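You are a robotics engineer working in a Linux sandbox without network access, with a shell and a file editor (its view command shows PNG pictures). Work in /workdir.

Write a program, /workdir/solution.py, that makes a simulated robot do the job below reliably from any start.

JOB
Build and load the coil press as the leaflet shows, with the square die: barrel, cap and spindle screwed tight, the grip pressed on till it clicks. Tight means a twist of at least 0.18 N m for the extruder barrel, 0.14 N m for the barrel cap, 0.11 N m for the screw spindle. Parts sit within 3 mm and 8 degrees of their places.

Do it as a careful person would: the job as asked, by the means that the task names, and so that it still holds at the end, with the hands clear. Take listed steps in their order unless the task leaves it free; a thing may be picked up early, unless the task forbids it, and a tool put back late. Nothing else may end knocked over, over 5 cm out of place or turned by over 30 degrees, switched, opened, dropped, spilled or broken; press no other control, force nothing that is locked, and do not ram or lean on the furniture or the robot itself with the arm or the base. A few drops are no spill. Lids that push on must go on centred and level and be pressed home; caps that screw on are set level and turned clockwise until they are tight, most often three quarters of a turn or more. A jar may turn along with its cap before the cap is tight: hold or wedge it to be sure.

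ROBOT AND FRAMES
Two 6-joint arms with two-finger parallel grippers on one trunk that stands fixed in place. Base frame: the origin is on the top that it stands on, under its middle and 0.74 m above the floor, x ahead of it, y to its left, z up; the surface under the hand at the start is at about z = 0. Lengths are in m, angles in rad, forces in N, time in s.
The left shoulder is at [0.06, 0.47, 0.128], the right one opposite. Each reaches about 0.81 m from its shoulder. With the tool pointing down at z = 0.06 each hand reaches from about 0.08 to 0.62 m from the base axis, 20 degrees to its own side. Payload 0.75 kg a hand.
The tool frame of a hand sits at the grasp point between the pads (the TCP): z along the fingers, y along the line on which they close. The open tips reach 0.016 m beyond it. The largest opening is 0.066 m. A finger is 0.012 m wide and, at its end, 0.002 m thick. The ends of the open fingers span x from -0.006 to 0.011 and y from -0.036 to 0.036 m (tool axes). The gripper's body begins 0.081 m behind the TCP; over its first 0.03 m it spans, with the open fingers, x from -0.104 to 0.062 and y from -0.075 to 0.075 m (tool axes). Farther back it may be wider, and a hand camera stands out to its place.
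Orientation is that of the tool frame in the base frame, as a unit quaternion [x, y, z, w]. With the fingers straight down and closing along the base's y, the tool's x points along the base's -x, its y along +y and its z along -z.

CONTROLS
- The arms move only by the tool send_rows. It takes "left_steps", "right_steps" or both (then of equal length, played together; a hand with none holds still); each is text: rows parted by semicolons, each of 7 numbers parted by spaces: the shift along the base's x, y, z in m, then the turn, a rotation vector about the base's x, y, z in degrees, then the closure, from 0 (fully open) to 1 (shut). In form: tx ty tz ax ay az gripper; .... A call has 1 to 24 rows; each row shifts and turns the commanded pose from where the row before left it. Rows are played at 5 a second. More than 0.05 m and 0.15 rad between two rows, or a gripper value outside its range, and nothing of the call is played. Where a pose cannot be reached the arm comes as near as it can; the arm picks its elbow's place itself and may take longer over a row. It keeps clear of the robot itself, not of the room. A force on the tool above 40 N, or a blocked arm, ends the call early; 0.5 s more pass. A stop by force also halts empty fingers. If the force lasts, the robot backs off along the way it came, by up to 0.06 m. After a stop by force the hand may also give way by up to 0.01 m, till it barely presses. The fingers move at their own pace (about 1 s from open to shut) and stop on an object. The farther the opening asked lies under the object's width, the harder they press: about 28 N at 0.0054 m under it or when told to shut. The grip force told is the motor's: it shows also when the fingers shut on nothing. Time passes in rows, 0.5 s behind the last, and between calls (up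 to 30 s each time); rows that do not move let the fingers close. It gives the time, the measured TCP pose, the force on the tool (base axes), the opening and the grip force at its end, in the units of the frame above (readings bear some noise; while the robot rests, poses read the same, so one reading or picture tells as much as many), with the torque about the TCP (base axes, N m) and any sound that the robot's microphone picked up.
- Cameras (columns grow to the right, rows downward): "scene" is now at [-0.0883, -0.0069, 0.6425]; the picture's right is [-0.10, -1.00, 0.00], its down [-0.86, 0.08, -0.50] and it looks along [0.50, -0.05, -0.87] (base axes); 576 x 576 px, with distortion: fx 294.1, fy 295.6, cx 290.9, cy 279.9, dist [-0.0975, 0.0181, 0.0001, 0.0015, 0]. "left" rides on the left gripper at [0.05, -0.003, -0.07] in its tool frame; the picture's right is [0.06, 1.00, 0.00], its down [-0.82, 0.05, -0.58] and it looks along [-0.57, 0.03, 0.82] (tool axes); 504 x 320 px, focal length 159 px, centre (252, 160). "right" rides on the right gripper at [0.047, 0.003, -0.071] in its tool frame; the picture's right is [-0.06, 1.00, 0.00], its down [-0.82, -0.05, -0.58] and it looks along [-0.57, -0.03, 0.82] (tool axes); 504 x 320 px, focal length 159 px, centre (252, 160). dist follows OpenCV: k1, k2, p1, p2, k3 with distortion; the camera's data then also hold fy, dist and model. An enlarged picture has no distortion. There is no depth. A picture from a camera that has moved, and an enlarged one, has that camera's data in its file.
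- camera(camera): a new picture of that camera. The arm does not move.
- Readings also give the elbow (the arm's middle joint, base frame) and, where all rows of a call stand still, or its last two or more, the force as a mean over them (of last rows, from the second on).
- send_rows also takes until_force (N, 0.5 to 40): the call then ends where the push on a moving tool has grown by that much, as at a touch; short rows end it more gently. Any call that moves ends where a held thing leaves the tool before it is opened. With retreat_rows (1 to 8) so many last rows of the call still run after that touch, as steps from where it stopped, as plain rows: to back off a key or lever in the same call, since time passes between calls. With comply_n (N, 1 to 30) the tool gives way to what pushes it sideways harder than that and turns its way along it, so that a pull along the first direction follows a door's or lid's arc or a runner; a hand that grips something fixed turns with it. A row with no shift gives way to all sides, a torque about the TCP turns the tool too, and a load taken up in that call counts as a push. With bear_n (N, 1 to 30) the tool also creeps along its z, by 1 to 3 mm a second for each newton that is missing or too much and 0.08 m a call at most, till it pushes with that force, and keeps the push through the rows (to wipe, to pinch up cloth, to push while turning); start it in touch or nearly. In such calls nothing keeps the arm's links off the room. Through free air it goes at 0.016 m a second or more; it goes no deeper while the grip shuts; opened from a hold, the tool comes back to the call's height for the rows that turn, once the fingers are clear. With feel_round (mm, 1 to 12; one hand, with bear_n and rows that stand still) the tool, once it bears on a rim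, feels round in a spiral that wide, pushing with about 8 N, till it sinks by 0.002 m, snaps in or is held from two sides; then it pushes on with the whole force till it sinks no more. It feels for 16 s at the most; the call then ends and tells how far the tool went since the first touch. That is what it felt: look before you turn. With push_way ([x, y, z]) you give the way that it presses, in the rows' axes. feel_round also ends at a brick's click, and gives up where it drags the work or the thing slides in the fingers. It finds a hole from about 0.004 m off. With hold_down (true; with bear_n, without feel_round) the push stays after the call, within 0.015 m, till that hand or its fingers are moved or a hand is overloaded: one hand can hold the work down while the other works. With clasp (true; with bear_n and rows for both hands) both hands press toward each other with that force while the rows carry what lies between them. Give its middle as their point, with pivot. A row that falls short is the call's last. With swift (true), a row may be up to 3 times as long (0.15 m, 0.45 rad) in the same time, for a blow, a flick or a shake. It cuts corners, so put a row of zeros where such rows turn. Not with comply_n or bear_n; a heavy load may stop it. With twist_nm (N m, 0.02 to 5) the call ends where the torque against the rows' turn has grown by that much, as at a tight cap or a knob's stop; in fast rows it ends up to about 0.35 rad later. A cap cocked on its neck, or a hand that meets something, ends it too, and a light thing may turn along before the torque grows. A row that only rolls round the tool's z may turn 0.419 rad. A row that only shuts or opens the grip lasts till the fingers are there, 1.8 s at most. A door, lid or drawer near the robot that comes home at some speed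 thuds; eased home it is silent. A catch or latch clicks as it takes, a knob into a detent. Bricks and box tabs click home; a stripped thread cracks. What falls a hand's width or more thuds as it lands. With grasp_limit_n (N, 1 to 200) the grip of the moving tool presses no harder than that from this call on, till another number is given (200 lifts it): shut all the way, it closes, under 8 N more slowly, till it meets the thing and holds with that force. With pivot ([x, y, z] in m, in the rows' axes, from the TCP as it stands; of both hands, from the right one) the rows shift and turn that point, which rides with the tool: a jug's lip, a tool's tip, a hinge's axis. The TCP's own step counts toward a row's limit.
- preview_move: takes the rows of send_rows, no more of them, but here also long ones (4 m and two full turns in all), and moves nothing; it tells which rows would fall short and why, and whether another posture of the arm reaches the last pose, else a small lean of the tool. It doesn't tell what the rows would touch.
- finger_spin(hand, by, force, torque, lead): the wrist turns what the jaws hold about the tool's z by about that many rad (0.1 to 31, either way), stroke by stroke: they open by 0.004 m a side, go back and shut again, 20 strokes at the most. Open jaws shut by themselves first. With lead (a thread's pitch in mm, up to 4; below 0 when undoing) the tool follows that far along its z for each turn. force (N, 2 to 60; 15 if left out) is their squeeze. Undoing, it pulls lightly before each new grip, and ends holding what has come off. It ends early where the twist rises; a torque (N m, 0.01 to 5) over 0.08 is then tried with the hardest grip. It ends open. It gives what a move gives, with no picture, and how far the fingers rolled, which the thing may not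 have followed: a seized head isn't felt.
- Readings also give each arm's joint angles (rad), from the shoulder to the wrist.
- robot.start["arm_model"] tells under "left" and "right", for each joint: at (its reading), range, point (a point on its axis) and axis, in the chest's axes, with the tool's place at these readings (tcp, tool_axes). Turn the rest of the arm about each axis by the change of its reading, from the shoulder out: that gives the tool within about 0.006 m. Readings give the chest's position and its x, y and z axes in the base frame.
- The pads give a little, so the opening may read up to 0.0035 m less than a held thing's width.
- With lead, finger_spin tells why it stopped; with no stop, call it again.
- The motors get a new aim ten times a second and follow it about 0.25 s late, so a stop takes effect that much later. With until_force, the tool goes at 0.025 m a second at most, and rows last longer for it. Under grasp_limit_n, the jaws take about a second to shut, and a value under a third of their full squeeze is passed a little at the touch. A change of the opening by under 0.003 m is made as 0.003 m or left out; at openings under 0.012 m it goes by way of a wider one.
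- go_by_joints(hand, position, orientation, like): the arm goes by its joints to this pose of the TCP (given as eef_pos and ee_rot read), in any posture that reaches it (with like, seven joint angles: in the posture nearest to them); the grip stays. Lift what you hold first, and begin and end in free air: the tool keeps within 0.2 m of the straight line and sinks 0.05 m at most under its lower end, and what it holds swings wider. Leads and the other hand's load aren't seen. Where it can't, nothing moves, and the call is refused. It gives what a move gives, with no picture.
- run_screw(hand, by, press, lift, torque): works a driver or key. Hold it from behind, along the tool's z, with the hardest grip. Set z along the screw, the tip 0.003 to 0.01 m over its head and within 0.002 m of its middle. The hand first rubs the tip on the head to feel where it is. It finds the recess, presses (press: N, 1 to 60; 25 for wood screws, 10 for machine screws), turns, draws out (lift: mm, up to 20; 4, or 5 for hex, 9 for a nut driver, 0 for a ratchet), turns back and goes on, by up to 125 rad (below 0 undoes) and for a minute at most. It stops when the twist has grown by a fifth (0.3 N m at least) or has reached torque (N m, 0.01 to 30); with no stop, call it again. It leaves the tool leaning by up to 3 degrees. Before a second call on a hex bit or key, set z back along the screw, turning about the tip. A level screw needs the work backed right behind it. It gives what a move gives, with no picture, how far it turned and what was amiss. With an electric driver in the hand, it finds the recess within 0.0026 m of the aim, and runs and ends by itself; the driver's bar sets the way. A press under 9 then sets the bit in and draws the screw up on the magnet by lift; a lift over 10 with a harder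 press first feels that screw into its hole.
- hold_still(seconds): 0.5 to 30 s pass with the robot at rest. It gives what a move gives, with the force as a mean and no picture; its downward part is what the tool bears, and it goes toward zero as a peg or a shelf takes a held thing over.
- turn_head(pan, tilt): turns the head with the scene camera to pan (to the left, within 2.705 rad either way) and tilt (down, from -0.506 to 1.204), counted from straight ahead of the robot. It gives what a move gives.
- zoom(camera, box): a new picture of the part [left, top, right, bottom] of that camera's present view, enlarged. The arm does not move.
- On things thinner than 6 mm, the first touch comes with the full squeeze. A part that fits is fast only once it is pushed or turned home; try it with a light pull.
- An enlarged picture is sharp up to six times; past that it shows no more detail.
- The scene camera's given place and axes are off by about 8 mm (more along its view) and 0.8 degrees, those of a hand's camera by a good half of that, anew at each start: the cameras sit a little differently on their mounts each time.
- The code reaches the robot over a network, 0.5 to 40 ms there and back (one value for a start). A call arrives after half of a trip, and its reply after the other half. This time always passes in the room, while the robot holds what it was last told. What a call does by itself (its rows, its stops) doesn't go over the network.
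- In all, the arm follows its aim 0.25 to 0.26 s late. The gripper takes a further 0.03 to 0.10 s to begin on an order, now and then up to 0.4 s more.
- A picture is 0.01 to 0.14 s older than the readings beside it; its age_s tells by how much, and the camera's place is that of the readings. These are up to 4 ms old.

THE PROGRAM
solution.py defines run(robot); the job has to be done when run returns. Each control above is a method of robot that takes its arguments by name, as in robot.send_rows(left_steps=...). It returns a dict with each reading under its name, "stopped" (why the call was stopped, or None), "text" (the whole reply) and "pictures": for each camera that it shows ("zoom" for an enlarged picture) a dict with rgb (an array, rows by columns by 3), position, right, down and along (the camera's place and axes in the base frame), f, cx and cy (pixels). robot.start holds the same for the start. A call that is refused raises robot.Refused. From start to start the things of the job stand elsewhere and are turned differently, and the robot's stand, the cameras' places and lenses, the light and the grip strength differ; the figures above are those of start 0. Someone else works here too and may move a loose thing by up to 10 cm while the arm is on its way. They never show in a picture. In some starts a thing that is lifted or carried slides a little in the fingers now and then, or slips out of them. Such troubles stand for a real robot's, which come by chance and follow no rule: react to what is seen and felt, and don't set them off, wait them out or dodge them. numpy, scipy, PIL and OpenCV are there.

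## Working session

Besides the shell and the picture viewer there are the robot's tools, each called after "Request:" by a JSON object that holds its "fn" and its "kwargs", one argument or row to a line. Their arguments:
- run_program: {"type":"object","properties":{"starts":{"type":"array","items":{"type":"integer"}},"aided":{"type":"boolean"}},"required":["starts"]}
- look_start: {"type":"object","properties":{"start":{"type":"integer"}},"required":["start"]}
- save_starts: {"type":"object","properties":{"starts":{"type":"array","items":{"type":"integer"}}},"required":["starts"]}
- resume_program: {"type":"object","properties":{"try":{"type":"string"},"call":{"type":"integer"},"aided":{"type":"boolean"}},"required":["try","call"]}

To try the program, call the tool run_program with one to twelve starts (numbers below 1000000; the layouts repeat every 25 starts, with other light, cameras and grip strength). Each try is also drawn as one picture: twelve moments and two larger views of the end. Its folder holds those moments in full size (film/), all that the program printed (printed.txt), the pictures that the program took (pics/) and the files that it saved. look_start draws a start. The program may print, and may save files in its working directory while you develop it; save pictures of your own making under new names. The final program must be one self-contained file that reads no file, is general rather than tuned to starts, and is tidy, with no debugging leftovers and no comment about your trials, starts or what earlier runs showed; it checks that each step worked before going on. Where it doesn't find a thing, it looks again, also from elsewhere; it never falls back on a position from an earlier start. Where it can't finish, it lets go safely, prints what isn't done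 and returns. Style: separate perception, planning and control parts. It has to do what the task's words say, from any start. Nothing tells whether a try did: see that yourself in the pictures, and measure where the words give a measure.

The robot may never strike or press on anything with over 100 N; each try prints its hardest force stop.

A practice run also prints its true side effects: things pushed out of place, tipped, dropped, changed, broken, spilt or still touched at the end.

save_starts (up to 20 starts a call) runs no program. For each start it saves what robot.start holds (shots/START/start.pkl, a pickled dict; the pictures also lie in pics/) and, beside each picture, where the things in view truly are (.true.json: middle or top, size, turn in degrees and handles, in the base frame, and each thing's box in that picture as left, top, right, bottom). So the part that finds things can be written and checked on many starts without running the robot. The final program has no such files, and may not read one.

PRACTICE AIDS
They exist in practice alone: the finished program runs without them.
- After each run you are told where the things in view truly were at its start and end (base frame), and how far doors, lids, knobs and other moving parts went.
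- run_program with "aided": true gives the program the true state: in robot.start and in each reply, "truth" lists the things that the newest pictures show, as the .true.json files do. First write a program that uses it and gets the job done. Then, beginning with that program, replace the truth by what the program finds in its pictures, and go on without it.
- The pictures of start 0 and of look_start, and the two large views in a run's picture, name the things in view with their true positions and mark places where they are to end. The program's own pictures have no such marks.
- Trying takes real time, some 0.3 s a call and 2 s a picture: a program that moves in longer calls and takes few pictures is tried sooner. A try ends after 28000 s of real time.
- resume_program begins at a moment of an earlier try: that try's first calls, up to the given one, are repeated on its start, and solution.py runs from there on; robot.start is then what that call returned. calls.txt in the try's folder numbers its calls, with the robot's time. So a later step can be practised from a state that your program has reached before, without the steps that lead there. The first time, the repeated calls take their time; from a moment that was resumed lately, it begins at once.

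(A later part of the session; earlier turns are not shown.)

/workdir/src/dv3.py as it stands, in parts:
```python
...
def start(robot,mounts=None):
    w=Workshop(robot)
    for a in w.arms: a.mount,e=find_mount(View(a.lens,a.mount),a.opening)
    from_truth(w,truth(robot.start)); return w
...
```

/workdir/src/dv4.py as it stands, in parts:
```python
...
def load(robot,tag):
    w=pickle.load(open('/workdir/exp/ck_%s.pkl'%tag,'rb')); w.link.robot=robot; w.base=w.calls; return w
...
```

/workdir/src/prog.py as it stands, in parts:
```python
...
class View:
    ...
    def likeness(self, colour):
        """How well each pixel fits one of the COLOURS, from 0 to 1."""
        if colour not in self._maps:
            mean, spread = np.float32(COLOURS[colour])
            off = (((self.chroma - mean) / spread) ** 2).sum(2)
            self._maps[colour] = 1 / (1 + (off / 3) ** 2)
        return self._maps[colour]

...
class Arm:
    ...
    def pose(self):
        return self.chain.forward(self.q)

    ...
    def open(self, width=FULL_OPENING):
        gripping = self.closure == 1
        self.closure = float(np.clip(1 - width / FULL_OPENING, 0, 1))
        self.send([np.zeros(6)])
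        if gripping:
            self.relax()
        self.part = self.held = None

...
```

```bash
cd /workdir; cat src/dv.py src/dv3.py src/dv4.py src/dv5.py; cat solution.py; cat build.py lg.py cr.py; ls exp
```

```text
"""Practice helpers."""
import pickle,glob,json,time,sys,os
from prog import *
np.set_printoptions(precision=2, suppress=True, linewidth=200)
def draw(v,shape,pose,im=None,k=1.5,col=(0,255,0)):
    if im is None: im=cv2.resize(v.rgb[:,:,::-1],None,fx=k,fy=k,interpolation=cv2.INTER_CUBIC)
    _,U,_=edges_in_picture(v,shape,pose,4)
    for u,s in zip(U,v.shows(U)):
        if np.abs(u).max()<5000: cv2.circle(im,tuple(int(x) for x in ((u+.5)*k-.5)*16),11,col if s else (255,0,255),-1,cv2.LINE_AA,4)
    return im
def crop(v,shape,pose,size=380,txt=''):
    u=v.project(pose(shape.hull)); c=(u.max(0)+u.min(0))/2; k=float(np.clip(size/(np.ptp(u,axis=0).max()*1.25),0.7,5))
    im=draw(v,shape,pose,k=k); im=cv2.getRectSubPix(im,(size,size),tuple(float(x) for x in np.clip(c*k,0,np.array(im.shape[1::-1])-1)))
    cv2.putText(im,txt,(3,13),0,0.42,(0,255,255),1,cv2.LINE_AA); return im
def mont(ims,nc,f='view/a.png'):
    ims=list(ims)
    while len(ims)%nc: ims.append(ims[0]*0)
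    cv2.imwrite('/workdir/'+f,np.vstack([np.hstack(ims[i:i+nc]) for i in range(0,len(ims),nc)]))
def dims(views,poses,make,prm,free,colour=None):
    """Fit shape dimensions and poses together."""
    from scipy.optimize import least_squares
    prm=dict(prm); mk=lambda x:make(type('o',(),{**prm,**dict(zip(free,x))})); x=np.array([prm[k] for k in free],float); K=len(x)
    for sig in (4,3,3,2,2,1.5,1.5,1.2,1.2):
        A=np.zeros((K+6*len(views),)*2); b=np.zeros(len(A)); sh=mk(x)
        for i,(v,P) in enumerate(zip(views,poses)):
            W,u,n=edges_in_picture(v,sh,P,3); d,w=v.nearest_edges(u,n,sig); w=w*v.shows(u)/(1+(d/(.5*sig))**2)
            z=(W-v.pose.p)@v.pose.R; G=np.c_[n,-(n*z[:,:2]).sum(1)/z[:,2]]*v.f/z[:,2:]@v.pose.R.T
            L=P.inv(W); r=np.hypot(L[:,0],L[:,1]); J=np.zeros((len(W),len(A)))
            for j in range(K):
                s2=mk(x+np.eye(K)[j]); dL=np.zeros_like(L)
                for (z0,r0),(z1,r1) in zip(sh.circles,s2.circles):
                    m=(abs(L[:,2]-z0)<1e-6)&(abs(r-r0)<1e-6); dL[m]=np.c_[L[m,:2]*(r1/r0-1),np.full(m.sum(),z1-z0)]
                for (z0,z1,r0),(_,_,r1) in zip(sh.flanks,s2.flanks):
                    m=(L[:,2]>z0+1e-6)&(L[:,2]<z1-1e-6)&(abs(r-r0)<1e-6); dL[m,:2]=L[m,:2]*(r1/r0-1)
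                J[:,j]=(G*(dL@P.R.T)).sum(1)
            J[:,K+6*i:K+6*i+6]=np.c_[G,np.cross(W-P.p,G)]; A+=J.T@(J*w[:,None]); b+=J.T@(w*d)
        s=np.linalg.solve(A+np.diag([3.]*K+([1e4]*3+[1e2]*3)*len(views)),b); x=x+s[:K]
        poses=[Pose(rot(s[K+6*i+3:K+6*i+6])@P.R,P.p+s[K+6*i:K+6*i+3]) for i,P in enumerate(poses)]
    return {k:round(float(a),2) for k,a in zip(free,x)},mk(x),poses
"""Practice wrappers round prog."""
from dv import *
import prog
from dv2 import truth
LOG=[]; CROPS=[]
_call=Link.__call__
def call(s,control,**k):
    r=_call(s,control,**k); LOG.append((control,k,{a:b for a,b in r.items() if a not in('pictures','truth')})); return r
Link.__call__=call
_locate=prog.locate; NAMES={id(p.shape):p.name for p in vars(prog).values() if isinstance(p,Part)}
def locate2(view,shape,colour,*a,**k):
    s=_locate(view,shape,colour,*a,**k)
    im=draw(view,shape,s.pose,k=320/view.rgb.shape[0]); im=cv2.copyMakeBorder(im,0,0,0,504-im.shape[1],0)
    cv2.putText(im,'%d #%d %s e%.2f c%.2f s%.2f'%(len(CROPS),len(LOG),NAMES.get(id(shape),''),s.edges,s.colour,s.shown),(3,13),0,0.45,(0,255,255),1,cv2.LINE_AA); CROPS.append(im); return s
prog.locate=locate2
def dump(robot):
    pickle.dump(({a:b for a,b in robot.start.items()},LOG),open('log.pkl','wb')); os.makedirs('c',exist_ok=True)
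    for i,im in enumerate(CROPS): cv2.imwrite('c/%03d.jpg'%i,im)
LEAF=LEAFLET
def from_truth(w,T):
    def flat(n,z=None):
        t=T[n]; return Pose(rot_z(np.radians(t['yaw'])),[*t['centre'][:2],t['foot_top_z'][0] if z is None else z])
    w.world.places[STAND]=flat('extruder stand'); B=w.world.places[BOARD]=flat('coil press ware board'); w.world.places[BLOCK]=B@Pose(p=[.275,.072,.012])
    w.world.places[LEAF]=flat('coil press leaflet'); w.world.places[MAST]=Pose(p=[0,0,0])
    for p in ORDER:
        t=T[p.name]; w.world.places[p]=Pose(rot_z(np.radians(t['yaw'])),np.array(t['centre'])-Z*p.height/2)
def start(robot,mounts=None):
    w=Workshop(robot)
    for a in w.arms: a.mount,e=find_mount(View(a.lens,a.mount),a.opening)
    from_truth(w,truth(robot.start)); return w
def show(a,tag=''):
    P=a.pose; print(tag,a.hand[0],'t',a.link.now['t'],P.p*1000,np.degrees(P.axis[:2]),'F',a.read('wrist_force'),'M',a.read('moment'),'op',a.opening,a.read('finger_force'),a.link.now['stopped'] or '')
def guesses(c,part,lying,yaw=0):
    h=part.height
    if lying: return [Pose(turn_onto(Z,heading(a)+Z*e),c-unit(heading(a)+Z*e)*h/2) for a in around(24) for e in (-.12,.12)]
    return [Pose(turn_onto(Z,a)@rot_z(yaw),c-unit(a)*h/2) for a in [Z]+[Z+.45*heading(a) for a in around(8)]]
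def axial(pose,z,R0):
    R=turn_onto(R0[:,2],-pose.axis)@R0
    return Pose(R,pose.at(z)-R@PINCH)
def pick_axial(w,a,part,roll=0,flat=True):
    p=w.world.places[part]; c=p.at(part.height/2); w.go(a,w.planner(a).viewpoints(c)[0]); a.open()
    p=w.sight(a,part,guesses(c,part,False,p.yaw),.025).pose
    if flat: p=Pose(rot_z(p.yaw),p.at(part.height)-Z*part.height)
    G=axial(p,part.hold,a.chain.facing(c,0,roll).R); U=G.shifted(-G.axis*(part.height-part.hold+.012)); w.go(a,U); a.settle(U,.002)
    p=w.sight(a,part,[p],.006,tilt_sd=.01 if flat else .2).pose; G=axial(p,part.hold,G.R); a.settle(G,.0008); print(part.name,'off',G.inv(a.pose(PINCH))*1000-PINCH*1000,p.p*1000)
    a.shut(part.squeeze); show(a,'shut'); a.held=a.pose.inv@p; a.part=part; del w.world.places[part]
    a.line(a.pose.shifted(Z*.04)); inhand(w,a)
def inhand(w,a):
    s=w.sight(a,a.part,[a.pose@a.held],.004); h2=a.pose.inv@s.pose; print('held',a.held.p*1000,a.held.axis,h2.p*1000,h2.axis,a.opening,round(s.edges,2)); a.held=h2
def align(a,goal,keep_yaw=False,R0=None):
    part=(a.pose if R0 is None else Pose(R0))@a.held
    R=goal.R@part.R.T if keep_yaw else turn_onto(part.axis,goal.axis)
    return Pose(R@part.R,goal.p)@a.held.inv
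def peek(w,a,rim,target=STAND,back=.04):
    S=w.world.places[STAND]; G=align(a,S@Pose(p=[0,0,rim+.02]),R0=a.chain.facing(S.p).R); G=G.shifted(-G.R[:,0]*back); w.go(a,G)
    Pp=w.world.places[target]; s=w.sight(a,target,[Pp],.008,tilt_sd=.005); print('peek',(s.pose.p-Pp.p)*1000,s.pose.axis,round(s.edges,2))
    top=target.height; return Pose(S.R,s.pose.at(top)-Z*((Pp.p-S.p)[2]+top))
def lower(w,a,S,rim,to,yaw=False):
    if yaw: S=S@Pose(rot_z(round(((a.pose@a.held).yaw-S.yaw)/(np.pi/2))*np.pi/2))
    G=align(a,S@Pose(p=[0,0,rim]),yaw); a.settle(G.shifted(Z*.018),.002); a.settle(G.shifted(Z*.004),.0005,a.held.p); print('off',(a.pose(a.held.p)-G(a.held.p))*1000)
    G2=G.shifted(Z*(to-rim)); a.line(G2,.002); show(a,'down'); print('off',(a.pose(a.held.p)-G2(a.held.p))*1000)
def leave(w,a,S,up=.03):
    part=a.part; p=a.pose@a.held; a.open(min(a.opening+.014,.066)); a.line(a.pose.shifted(Z*up)); a.open()
    s=w.sight(a,part,[Pose(p.R,S.at(part.seat))],.006); r=S.inv@s.pose; print('rel',r.p*1000,r.axis,np.degrees(r.yaw).round(1),round(s.edges,2)); w.world.places[part]=s.pose
"""Mechanics experiments with a leaning tool."""
from dv3 import *
import dv3, copyreg
ALL={p.name:p for m in (prog,dv3) for p in vars(m).values() if isinstance(p,Part)}
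def getpart(n): return ALL[{'board':'ware board','block':'wooden block','mast':'camera mast'}.get(n,n)]
copyreg.pickle(Part,lambda p:(getpart,(p.name,)))
def save(w,tag):
    r=w.link.robot; w.link.robot=None; n=getattr(w,'base',0)+len(LOG); w.calls=n
    pickle.dump(w,open('/workdir/exp/ck_%s.pkl'%tag,'wb')); w.link.robot=r; print('checkpoint',tag,'call',n)
def load(robot,tag):
    w=pickle.load(open('/workdir/exp/ck_%s.pkl'%tag,'rb')); w.link.robot=robot; w.base=w.calls; return w
def gpose(part,pose,lean,az,hold=None):
    h=(part.hold if hold is None else hold)+.005*abs(np.sin(lean))+.004*np.cos(lean)
    return pose@Pose(rot_z(az)@rot_y(np.pi-lean),h*Z)@Pose(p=-PINCH)
def azim(a,p): d=p-a.chain.shoulder; return np.arctan2(d[1],d[0])
def off(a,G,pt=PINCH,tag='off'): print(tag,(a.pose(pt)-G(pt))*1000,np.degrees(rotvec(a.pose.R@G.R.T)),'n',len(LOG))
def snap(a,pts,m=.01):
    v=a.look(pts,m); im=cv2.copyMakeBorder(v.rgb[:,:,::-1].copy(),0,0,0,0,0); cv2.putText(im,'%d #%d'%(len(CROPS),len(LOG)),(3,13),0,0.45,(0,255,255),1,cv2.LINE_AA); CROPS.append(im)
def find(w,a,part,lying=False):
    p=w.world.places[part]; c=p.at(part.height/2); w.go(a,w.planner(a).viewpoints(c,(.085,.13))[0]); a.open()
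    s=w.sight(a,part,guesses(c,part,lying,p.yaw),.025); w.world.places[part]=s.pose; print(part.name,s.pose.p*1000,s.pose.axis,round(s.edges,2)); return s.pose
def grab(w,a,part,G,sq=None,lift=.04):
    p=w.world.places[part]; U=G.shifted(-G.axis*.04); w.go(a,U); a.line(G.shifted(-G.axis*.003)); a.settle(G,aside=.0012,height=.0012); off(a,G)
    a.open(.0548) if part is RING else a.shut(sq or part.squeeze)
    show(a,'shut'); a.held=a.pose.inv@p; a.part=part; del w.world.places[part]
    a.line(a.pose.shifted(Z*lift)); show(a,'up'); inhand(w,a)
def over(a,S,z,az):
    """Tool pose that holds the part upright with its foot z over the stand's foot, heading az."""
    R=turn_onto(a.held.axis,Z); R=rot_z(az-np.arctan2(R[1,2],R[0,2]))@R
    return Pose(R,S.at(z)-R@a.held.p)
def look_at(w,a,target=STAND):
    S=w.world.places[STAND]; Pp=w.world.places[target]; s=w.sight(a,target,[Pp],.008,tilt_sd=.005); top=target.height
    S2=Pose(S.R,s.pose.at(top)-Z*((Pp.p-S.p)[2]+top)); print('peek',(S2.p-S.p)*1000,round(s.edges,2)); return S2
def put(w,a,S,rim,to,az,push=3):
    G=over(a,S,rim+.003,az); w.go(a,G.shifted(Z*.025)); inhand(w,a); G=over(a,S,rim+.003,az); a.line(G,.006); a.settle(G,a.held.p,.0006,.002); off(a,G,a.held.p)
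    G=over(a,S,to,az); a.line(G,.002,force=0*Z); off(a,G,a.held.p,'down'); show(a); a.line(G,force=-push*Z); off(a,G,a.held.p,'push'); show(a); return G
def letgo(w,a,S):
    part=a.part; p=a.pose@a.held; a.open(min(a.opening+.014,.066)); a.line(a.pose.shifted(Z*.03-.01*a.pose.axis)); a.open()
    s=w.sight(a,part,[Pose(p.R,S.at(part.seat)),p],.006); r=S.inv@s.pose; print('rel',r.p*1000,r.axis,np.degrees(r.yaw).round(1),round(s.edges,2)); w.world.places[part]=s.pose
def feel(a,n=8,r=4):
    rep=a.link('send_rows',**{a.hand+'_steps':';'.join(['0 0 0 0 0 0 %.3f'%a.closure]*2)},bear_n=n,feel_round=r,push_way=[0,0,-1]); a.relax()
    print([l for l in rep['text'].split('\n') if not l.startswith(('left','right','chest','head'))]); show(a,'felt')
"""Mechanics experiments with the carry planner."""
from dv4 import *
def attitudes(part,c,yaw=0):
    g=guesses(c,part,False,yaw) if part not in (BARREL,SPINDLE) else []
    return g+(guesses(c,part,True) if part not in (RING,DIE,CAP,GRIP) else [])
def find2(w,a,part,c=None):
    p=w.world.places[part]; c=part.middle(p) if c is None else np.array(c); w.go(a,w.planner(a).viewpoints(c,(.085,.13,.18))[0]); a.open()
    s=w.sight(a,part,attitudes(part,c,p.yaw),.03); w.world.places[part]=s.pose; print(part.name,s.pose.p*1000,s.pose.axis,round(s.edges,2)); return s.pose
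def upright(a,p,yaws=None):
    def f(way):
        if yaws is not None: return [Pose(rot_z(y),p) for y in yaws]
        az=np.arctan2(-way.R[0,1],way.R[1,1])
        return [Pose(rot_z(azim(a,p)+s-az),p) for s in np.radians([0,20,-20,35,-35,50,-50,70,-70,180,150,-150])]
    return f
def pick(w,a,part,c):
    tool=c.source@c.grasp; a.open(approach_width(part)); w.go(a,tool.shifted(Z*HOVER))
    p=w.sight(a,part,[c.source],.006).pose; m0=part.middle(c.source); m=part.middle(p); ax=Z if p.axis[2]>.995 else p.axis
    p=c.source.turned(turn_onto(c.source.axis,ax),m0).shifted(m-m0); print('refine',(m-m0)*1000,p.axis); G=p@c.grasp
    a.line(G.shifted(Z*.003)); a.settle(G,aside=.0012,height=.0012); off(a,G)
    a.shut(part.squeeze); show(a,'shut'); a.held=a.pose.inv@p; a.part=part; del w.world.places[part]
    a.line(a.pose.shifted(Z*HOVER)); inhand(w,a)
def target_shape(w,drawn):
    built=[STAND]+w.world.built; return stacked([(p.shape,p.seat) for p in drawn],[(p.shape,p.seat) for p in built if p not in drawn])
def aim(a,T):
    """tool pose holding the part upright at T.p with the tool heading as planned"""
    P=T@a.held.inv; return P
def peek2(w,a,G,drawn,top):
    S=w.world.places[STAND]; sh=target_shape(w,drawn); pl=w.planner(a); best=None; y=G.R[:,1]; f=np.cross(y,Z)
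    for side,back,up in product((0,.03,-.03,.06,-.06),(0,.03,.06,-.03),(.02,.045)):
        t=G.shifted(side*y-back*f+up*Z)
        if a.chain.strain(t)==np.inf or pl.gap(a.chain.inverse(t))<.008: continue
        v=a.mask(a.outlook(t),t); W,u,_=edges_in_picture(v,sh,S,3); near=W[:,2]>S.p[2]+top-.005
        sc=v.shows(u).mean()+v.shows(u[near]).mean()-5*norm(t.p-G.p)
        if not best or sc>best[0]: best=sc,t,(side,back,up)
    w.go(a,best[1]); s=w.sight(a,drawn[-1],[S],.008,sh,tilt_sd=.005); S2=Pose(S.R,s.pose.at(top)-Z*top); print('peek',best[2],(S2.p-S.p)*1000,round(s.edges,2),round(s.shown,2))
    w.world.places[STAND]=S2; return S2
def taz(t): return np.arctan2(-t.R[0,1],t.R[1,1])
def over2(a,S,z,az):
    R=turn_onto(a.held.axis,Z); R=rot_z(az-np.arctan2(-R[0,1],R[1,1]))@R
    return Pose(R,S.at(z)-R@a.held.p)
def check(w,a,part,zs,yaw=0,**k):
    S=w.world.places[STAND]; sh=stacked([(part.shape,0)],[(p.shape,p.seat-zs[0]) for p in [STAND]+w.world.built if p is not part])
    s=w.sight(a,part,[Pose(rot_z(yaw),S.at(z)) for z in zs],0,sh,**k); r=S.inv@s.pose; print('rel',r.p*1000,r.axis,np.degrees(r.yaw).round(1),round(s.edges,2)); w.world.places[part]=s.pose; return s.pose
def txt(a): return [l for l in a.link.now['text'].split('\n') if not l.startswith(('left','right','chest','head','t:','stops so'))]
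def tw(a,tag=''):
    P=a.pose; M=np.array(a.read('moment')); H=P@a.held if a.held else P; S=a.S
    print(tag,'az %.0f'%np.degrees(taz(P)),'foot',(H.p-S.p)*1000,'F',np.round(a.read('wrist_force')),'Mroll %.2f Mz %.2f'%(M@P.axis,M[2]),'op %.1f %.0f'%(a.opening*1000,a.read('finger_force')),a.link.now['stopped'] or '',txt(a) if txt(a) else '')
def tru(a,*names):
    r=a.link('camera',camera='scene'); T={t['name']:t for t in (r['truth']['things'] if isinstance(r['truth'],dict) else r['truth'])}
    return ' | '.join('%s %s y%.0f t%.0f'%(n[-6:],np.round(np.array(T[n]['centre'])*1000,1),T[n]['yaw'],T[n]['tilt']) for n in names if n in T)
def stroke(w,a,part,z,lean,half,N,sink=.0005,push=2,mid=0):
    S=w.world.places[STAND]; az=azim(a,S.p)+mid; P=Pose(p=S.at(z)); g0=P@grasp(part,az+half,lean)
    cur=taz(a.pose); a.swing(P@grasp(part,cur,lean),S.p,az+half-cur,step=.13); a.settle(g0,aside=.0012,height=.002)
    a.shut(N); F0=np.array(a.read('moment'))@a.pose.axis; f=a.read('finger_force'); o=[]
    for i in range(3):
        st=a.swing(g0.turned(rot_z(-i*2*half/3),S.p),S.p,-2*half/3,sink/3,force=-push*Z); o.append('%.2f/%.2f'%(np.array(a.read('moment'))@a.pose.axis,a.read('moment')[2])+str(st or '')+str(txt(a) or ''))
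    e=(a.pose(PINCH)-P@grasp(part,0,lean).__call__(PINCH) if 0 else a.pose(PINCH)-S.p)*1000
    a.part=part; a.open(min(part.width+.014,.066)); print('N',f,'M0 %.2f'%F0,*o,e,tru(a,part.name,'extruder stand'))
def loadview(f):
    j=json.load(open(f[:-4]+'.json')); j=dict(j); j['rgb']=cv2.imread(f)[:,:,::-1].copy(); return View(j)
def trace(cls,name,f):
    o=getattr(cls,name)
    def g(s,*a,**k):
        t=time.time(); r=o(s,*a,**k); f(s,r,time.time()-t,*a,**k); return r
    setattr(cls,name,g)
def pp(P): return '%s%s'%(np.round(P.p*1000,1),np.round(P.axis,2))
trace(Workshop,'sight',lambda s,r,t,arm,part,*a,**k: print(' c%d #%d'%(len(CROPS)-1,len(LOG)),arm.hand[0],part.name[-8:],pp(r.pose),'e%.2f c%.2f s%.2f'%(r.edges,r.colour,r.shown)))
trace(Workshop,'pick',lambda s,r,t,arm,part,c: print('pick',arm.hand[0],part.name,'cost %.1f lean %.0f tool'%(c.cost,np.degrees(np.arcsin(-c.grasp.R[2,0]))),np.round((c.source@c.grasp).axis,2),'held',pp(arm.held),'op',arm.opening,'->',pp(c.target)))
_f=prog.ferrying
def ferry2(*a):
    t=time.time(); r=_f(*a); print('ferry',a[2].hand,'%.1f s cost %.1f'%(time.time()-t,r.cost)); return r
prog.ferrying=ferry2
def tplace(w,part):
    r=w.link('camera',camera='scene'); T={t['name']:t for t in (r['truth']['things'] if isinstance(r['truth'],dict) else r['truth'])}
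    w.world.places[part]=Pose(p=np.array(T[part.name]['centre'])-Z*part.height/2)
def tfetch(w,a,part):
    for i in range(3):
        try: return w.fetch(a,part)
        except Trouble as e:
            print('trouble',e); [w.park(b) for b in w.arms]; tplace(w,part)
import sys; sys.path.insert(0,'/workdir/src')
from dv5 import *
def run(robot):
  try:
    w=load(robot,'gripon'); L,a=w.arms; job=Job(w,a); a.S=job.stand
    tool=a.carrying(Pose(p=job.stand.at(GRIP.seat)),a.pose)
    a.line(tool,.002,force=-3*Z); tw(a); print(tru(a,GRIP.name))
    for f in (5,8,11,14,17,20,24):
        r=a.link('send_rows',right_steps=';'.join(['0 0 0 0 0 0 1']*8),bear_n=f,push_way=[0,0,-1]); tw(a,f); print(tru(a,GRIP.name))
    print(r['text']); print(r.keys())
    snap(a,job.stand.at(.22)[None],.04)
  finally: dump(robot)
import glob,sys
src=''.join(open(f).read() for f in sorted(glob.glob('/workdir/src/p[0-9]_*.py')))
open('/workdir/src/prog.py','w').write(src)
if len(sys.argv)>1: open('/workdir/solution.py','w').write(src)
import sys,pickle,glob,numpy as np
from scipy.spatial.transform import Rotation
np.set_printoptions(precision=1, suppress=True, linewidth=220)
d=sorted(glob.glob('/workdir/runs/%03d_*'%int(sys.argv[1])))[0]; h=sys.argv[2]; a,b=int(sys.argv[3]),int(sys.argv[4])
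st,log=pickle.load(open(d+'/log.pkl','rb'))
for i,(n,k,r) in list(enumerate(log))[a:b]:
    if 'left_eef_pos' not in r: print(i,n); continue
    rows=k.get(h+'_steps'); s=''
    if rows: W=np.array([[float(x) for x in w.split()] for w in rows.split(';')]); s='%d %s g%.2f'%(len(W),W[:,:6].sum(0)*[1e3,1e3,1e3,1,1,1],W[-1,6])
    elif n=='send_rows': s='other'
    R=Rotation.from_quat(r[h+'_ee_rot']).as_matrix()
    print(i,n[:6],'t%.1f'%r['t'],s,{x:y for x,y in k.items() if 'steps' not in x and x!='hand'} or '','->',np.array(r[h+'_eef_pos'])*1e3,np.degrees(R[:2,2]),'F',np.round(r[h+'_wrist_force']).astype(int),'op %.1f %.0f'%(r[h+'_opening']*1e3,r[h+'_finger_force']),(r['stopped'] or '')[:90])
import sys,glob,cv2,numpy as np
d=sorted(glob.glob('/workdir/runs/%s'%(sys.argv[1] if '_' in sys.argv[1] else '%03d_*'%int(sys.argv[1]))))[0]
F=sorted(glob.glob(d+'/c/*.jpg')); idx=[]
for a in sys.argv[2:]:
    idx+=list(range(len(F)))[slice(*[int(x) if x else None for x in a.split(':')])] if ':' in a else [int(a)]
ims=[cv2.imread(F[i]) for i in idx]; nc=3 if len(ims)<=9 else 4
if nc==4: ims=[cv2.resize(i,None,fx=.75,fy=.75,interpolation=cv2.INTER_AREA) for i in ims]
ims+=[ims[0]*0]*(-len(ims)%nc); cv2.imwrite('/workdir/view/a.png',np.vstack([np.hstack(ims[j:j+nc]) for j in range(0,len(ims),nc)])); print(len(F))
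a1.py
a2.py
a3.py
a4.py
a5.py
a6.py
a7.py
a8.py
a9.py
b1.py
c1.py
ck_barrel1.pkl
ck_barrel2.pkl
ck_barrel3.pkl
ck_barreldown.pkl
ck_barrelheld.pkl
ck_cal0.pkl
ck_calL.pkl
ck_cap1.pkl
ck_capheld.pkl
ck_capon.pkl
ck_clay.pkl
ck_die0.pkl
ck_dieheld.pkl
ck_gripdone.pkl
ck_gripdown.pkl
ck_gripheld.pkl
ck_gripon.pkl
ck_gripover.pkl
ck_piston.pkl
ck_ring0.pkl
ck_ringheld.pkl
ck_sp1.pkl
ck_spdown.pkl
ck_spheld.pkl
ck_spover.pkl
ck_white.pkl
d1.py
d2.py
d3.py
d4.pkl
d4.py
d5.py
e1.py
f1.py
g1.py
g2.pkl
g2.py
g3.py
g4.py
g5.py
g6.py
g7.py
mount8.pkl
stand.pkl
```

View /workdir/start0/pics/000_scene.png

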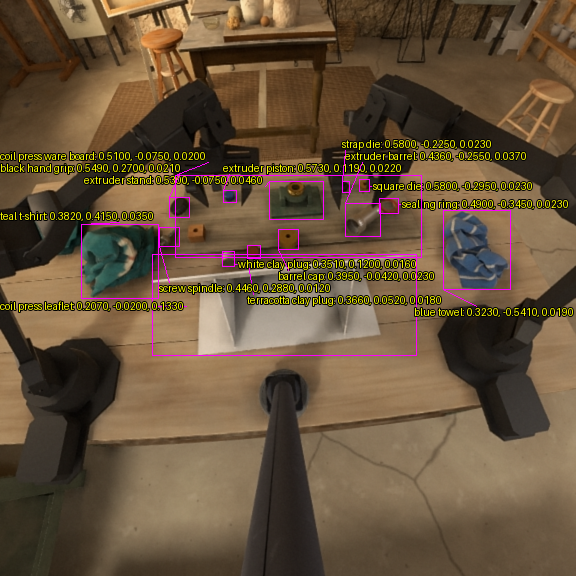

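```bash
cd /workdir; python build.py; cat > exp/h1.py <<'E'
import sys; sys.path.insert(0,'/workdir/src')
from dv5 import *
ims=[]
for s in (0,8,15):
    v=pickle.load(open(f'runs/033_start{s}/table.pkl','rb'))
    if isinstance(v,tuple): print(len(v)); v=v[0]
    print(v.rgb.shape,v.pose.p,v.centre,v.f)
    ims.append(cv2.resize(v.rgb[:,:,::-1],None,fx=.72,fy=.72,interpolation=cv2.INTER_AREA))
cv2.imwrite('view/a.png',np.vstack(ims))
E
python exp/h1.py; ls runs/033_start0; cat runs/033_start0/printed.txt | head; python - <<'E'
import json
j=json.load(open('/workdir/shots/0/pics/000_scene.true.json')) if 0 else None
import glob
print(glob.glob('/workdir/shots/0/**',recursive=True))
E
```

```text
(1025, 1500, 3) [-0.09 -0.01  0.64] [ 758.12 1109.88] 803.1249999999999
(1025, 1500, 3) [-0.1   0.01  0.63] [ 741.   1121.38] 793.5
(1025, 1500, 3) [-0.07  0.    0.67] [ 749.12 1083.5 ] 838.875
calls.txt
film
film.png
pics
printed.txt
solution.py
table.pkl
['/workdir/shots/0/', '/workdir/shots/0/start.pkl', '/workdir/shots/0/pics', '/workdir/shots/0/pics/000_scene.png', '/workdir/shots/0/pics/000_left.json', '/workdir/shots/0/pics/000_left.png', '/workdir/shots/0/pics/000_scene.json', '/workdir/shots/0/pics/000_scene.true.json', '/workdir/shots/0/pics/000_right.true.json', '/workdir/shots/0/pics/000_right.png', '/workdir/shots/0/pics/000_left.true.json', '/workdir/shots/0/pics/000_right.json']
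```

View /workdir/view/a.png

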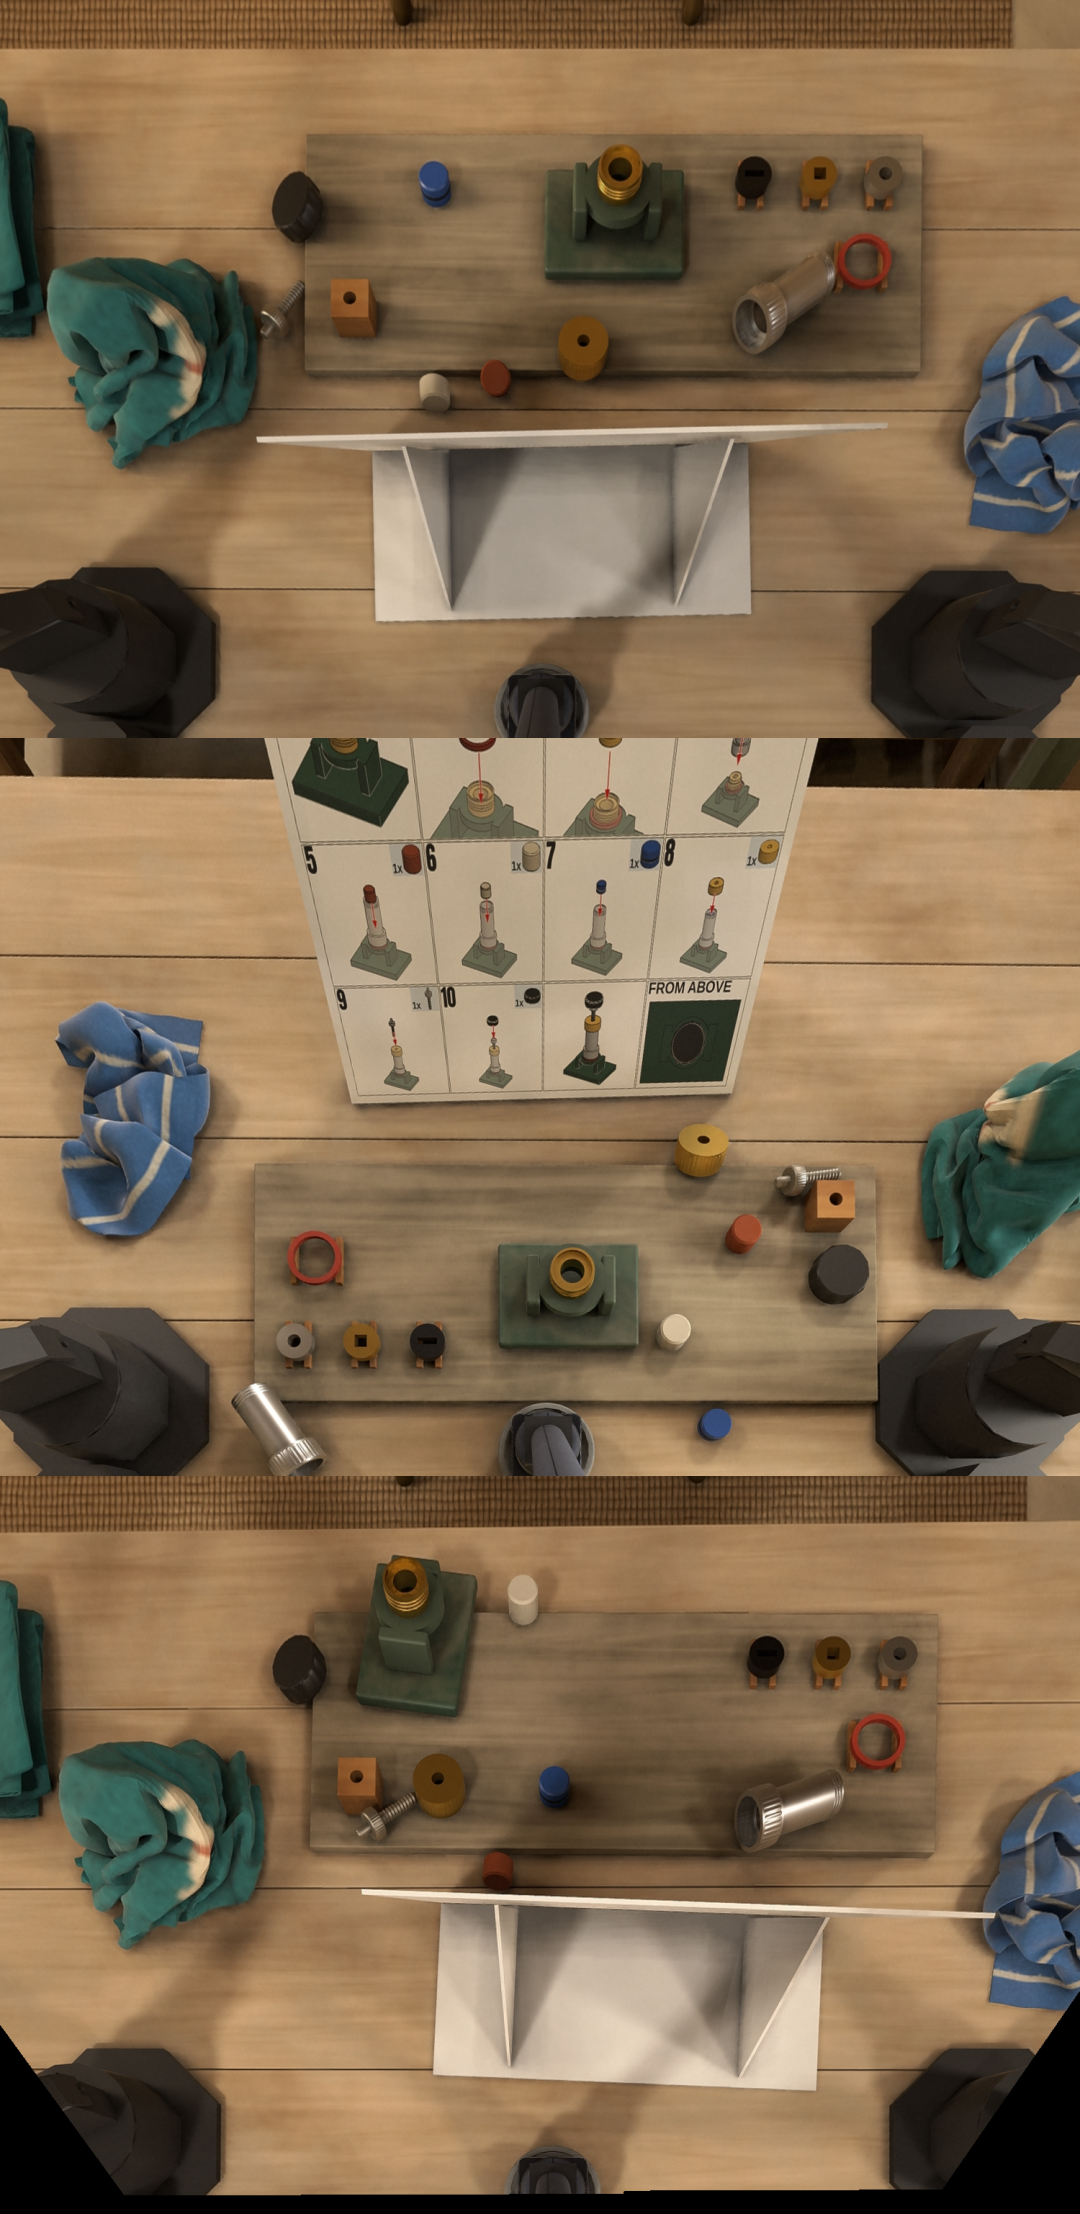

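```bash
cd /workdir; cat > exp/h2.py <<'E'
import sys; sys.path.insert(0,'/workdir/src')
from dv5 import *
rows=[]
for s in (0,3,8,10,15,17):
    v=pickle.load(open(f'runs/033_start{s}/table.pkl','rb'))
    k=lambda m: cv2.resize(m,None,fx=.3,fy=.3,interpolation=cv2.INTER_AREA)
    a=k(v.rgb[:,:,::-1])
    b=k(np.uint8(255*np.dstack([v.likeness('black'),v.likeness('green'),v.likeness('white')])))
    c=v.chroma; med=np.median(c[::8,::8].reshape(-1,3),0); print(s,med)
    d=k(np.uint8(np.clip(128+500*(c[...,0]-med[0]),0,255))); e=k(np.uint8(np.clip(128+400*(c[...,1]-med[1]),0,255)))
    rows.append(np.hstack([a,b,np.dstack([d]*3),np.dstack([e]*3)]))
cv2.imwrite('view/a.png',np.vstack(rows))
for s in range(28):
    st=pickle.load(open(f'shots/{s}/start.pkl','rb')); print(s,st['head pan, tilt'],end='; ')
T={t['name']:t for t in json.load(open('shots/0/pics/000_scene.true.json'))['things']}
print(); print(T['coil press leaflet']); print(T['teal t-shirt'])
E
python exp/h2.py
```

```text
0 [ 0.22  0.33 -0.1 ]
3 [ 0.23  0.34 -0.1 ]
8 [ 0.18  0.29 -0.1 ]
10 [ 0.18  0.35 -0.09]
15 [ 0.22  0.33 -0.12]
17 [ 0.2   0.27 -0.07]
0 [-0.096, 1.045]; 1 [-0.017, 0.787]; 2 [-0.072, 0.705]; 3 [-0.157, 0.707]; 4 [-0.007, 0.867]; 5 [-0.192, 0.759]; 6 [-0.044, 0.803]; 7 [-0.042, 0.707]; 8 [0.11, 1.162]; 9 [-0.112, 0.977]; 10 [-0.112, 0.761]; 11 [-0.15, 0.796]; 12 [-0.099, 0.75]; 13 [-0.178, 1.023]; 14 [-0.112, 0.737]; 15 [0.003, 0.703]; 16 [-0.187, 0.815]; 17 [-0.208, 0.677]; 18 [0.023, 0.911]; 19 [-0.096, 0.735]; 20 [-0.01, 1.011]; 21 [0.014, 0.735]; 22 [-0.049, 0.867]; 23 [-0.096, 0.688]; 24 [-0.127, 0.904]; 25 [-0.143, 0.831]; 26 [-0.147, 0.876]; 27 [-0.086, 0.81]; 
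{'name': 'coil press leaflet', 'centre': [0.207, -0.02, 0.133], 'size': [0.42, 0.193, 0.265], 'yaw': 91.0, 'tilt': 0, 'foot_top_z': [0.0, 0.265], 'box': [152, 254, 416, 355]}
{'name': 'teal t-shirt', 'centre': [0.382, 0.415, 0.035], 'corners': [[0.491, 0.346, 0.003], [0.372, 0.528, 0.01], [0.274, 0.474, 0.004], [0.36, 0.325, 0.012]], 'top_z': 0.129, 'own_corners': [[0.462, 0.409, 0.002], [0.383, 0.389, 0.001], [0.364, 0.513, 0.001], [0.442, 0.342, 0.003]], 'lies_open': 0.18, 'neck': [0.289, 0.467, 0.002], 'box': [81, 224, 158, 298]}
```

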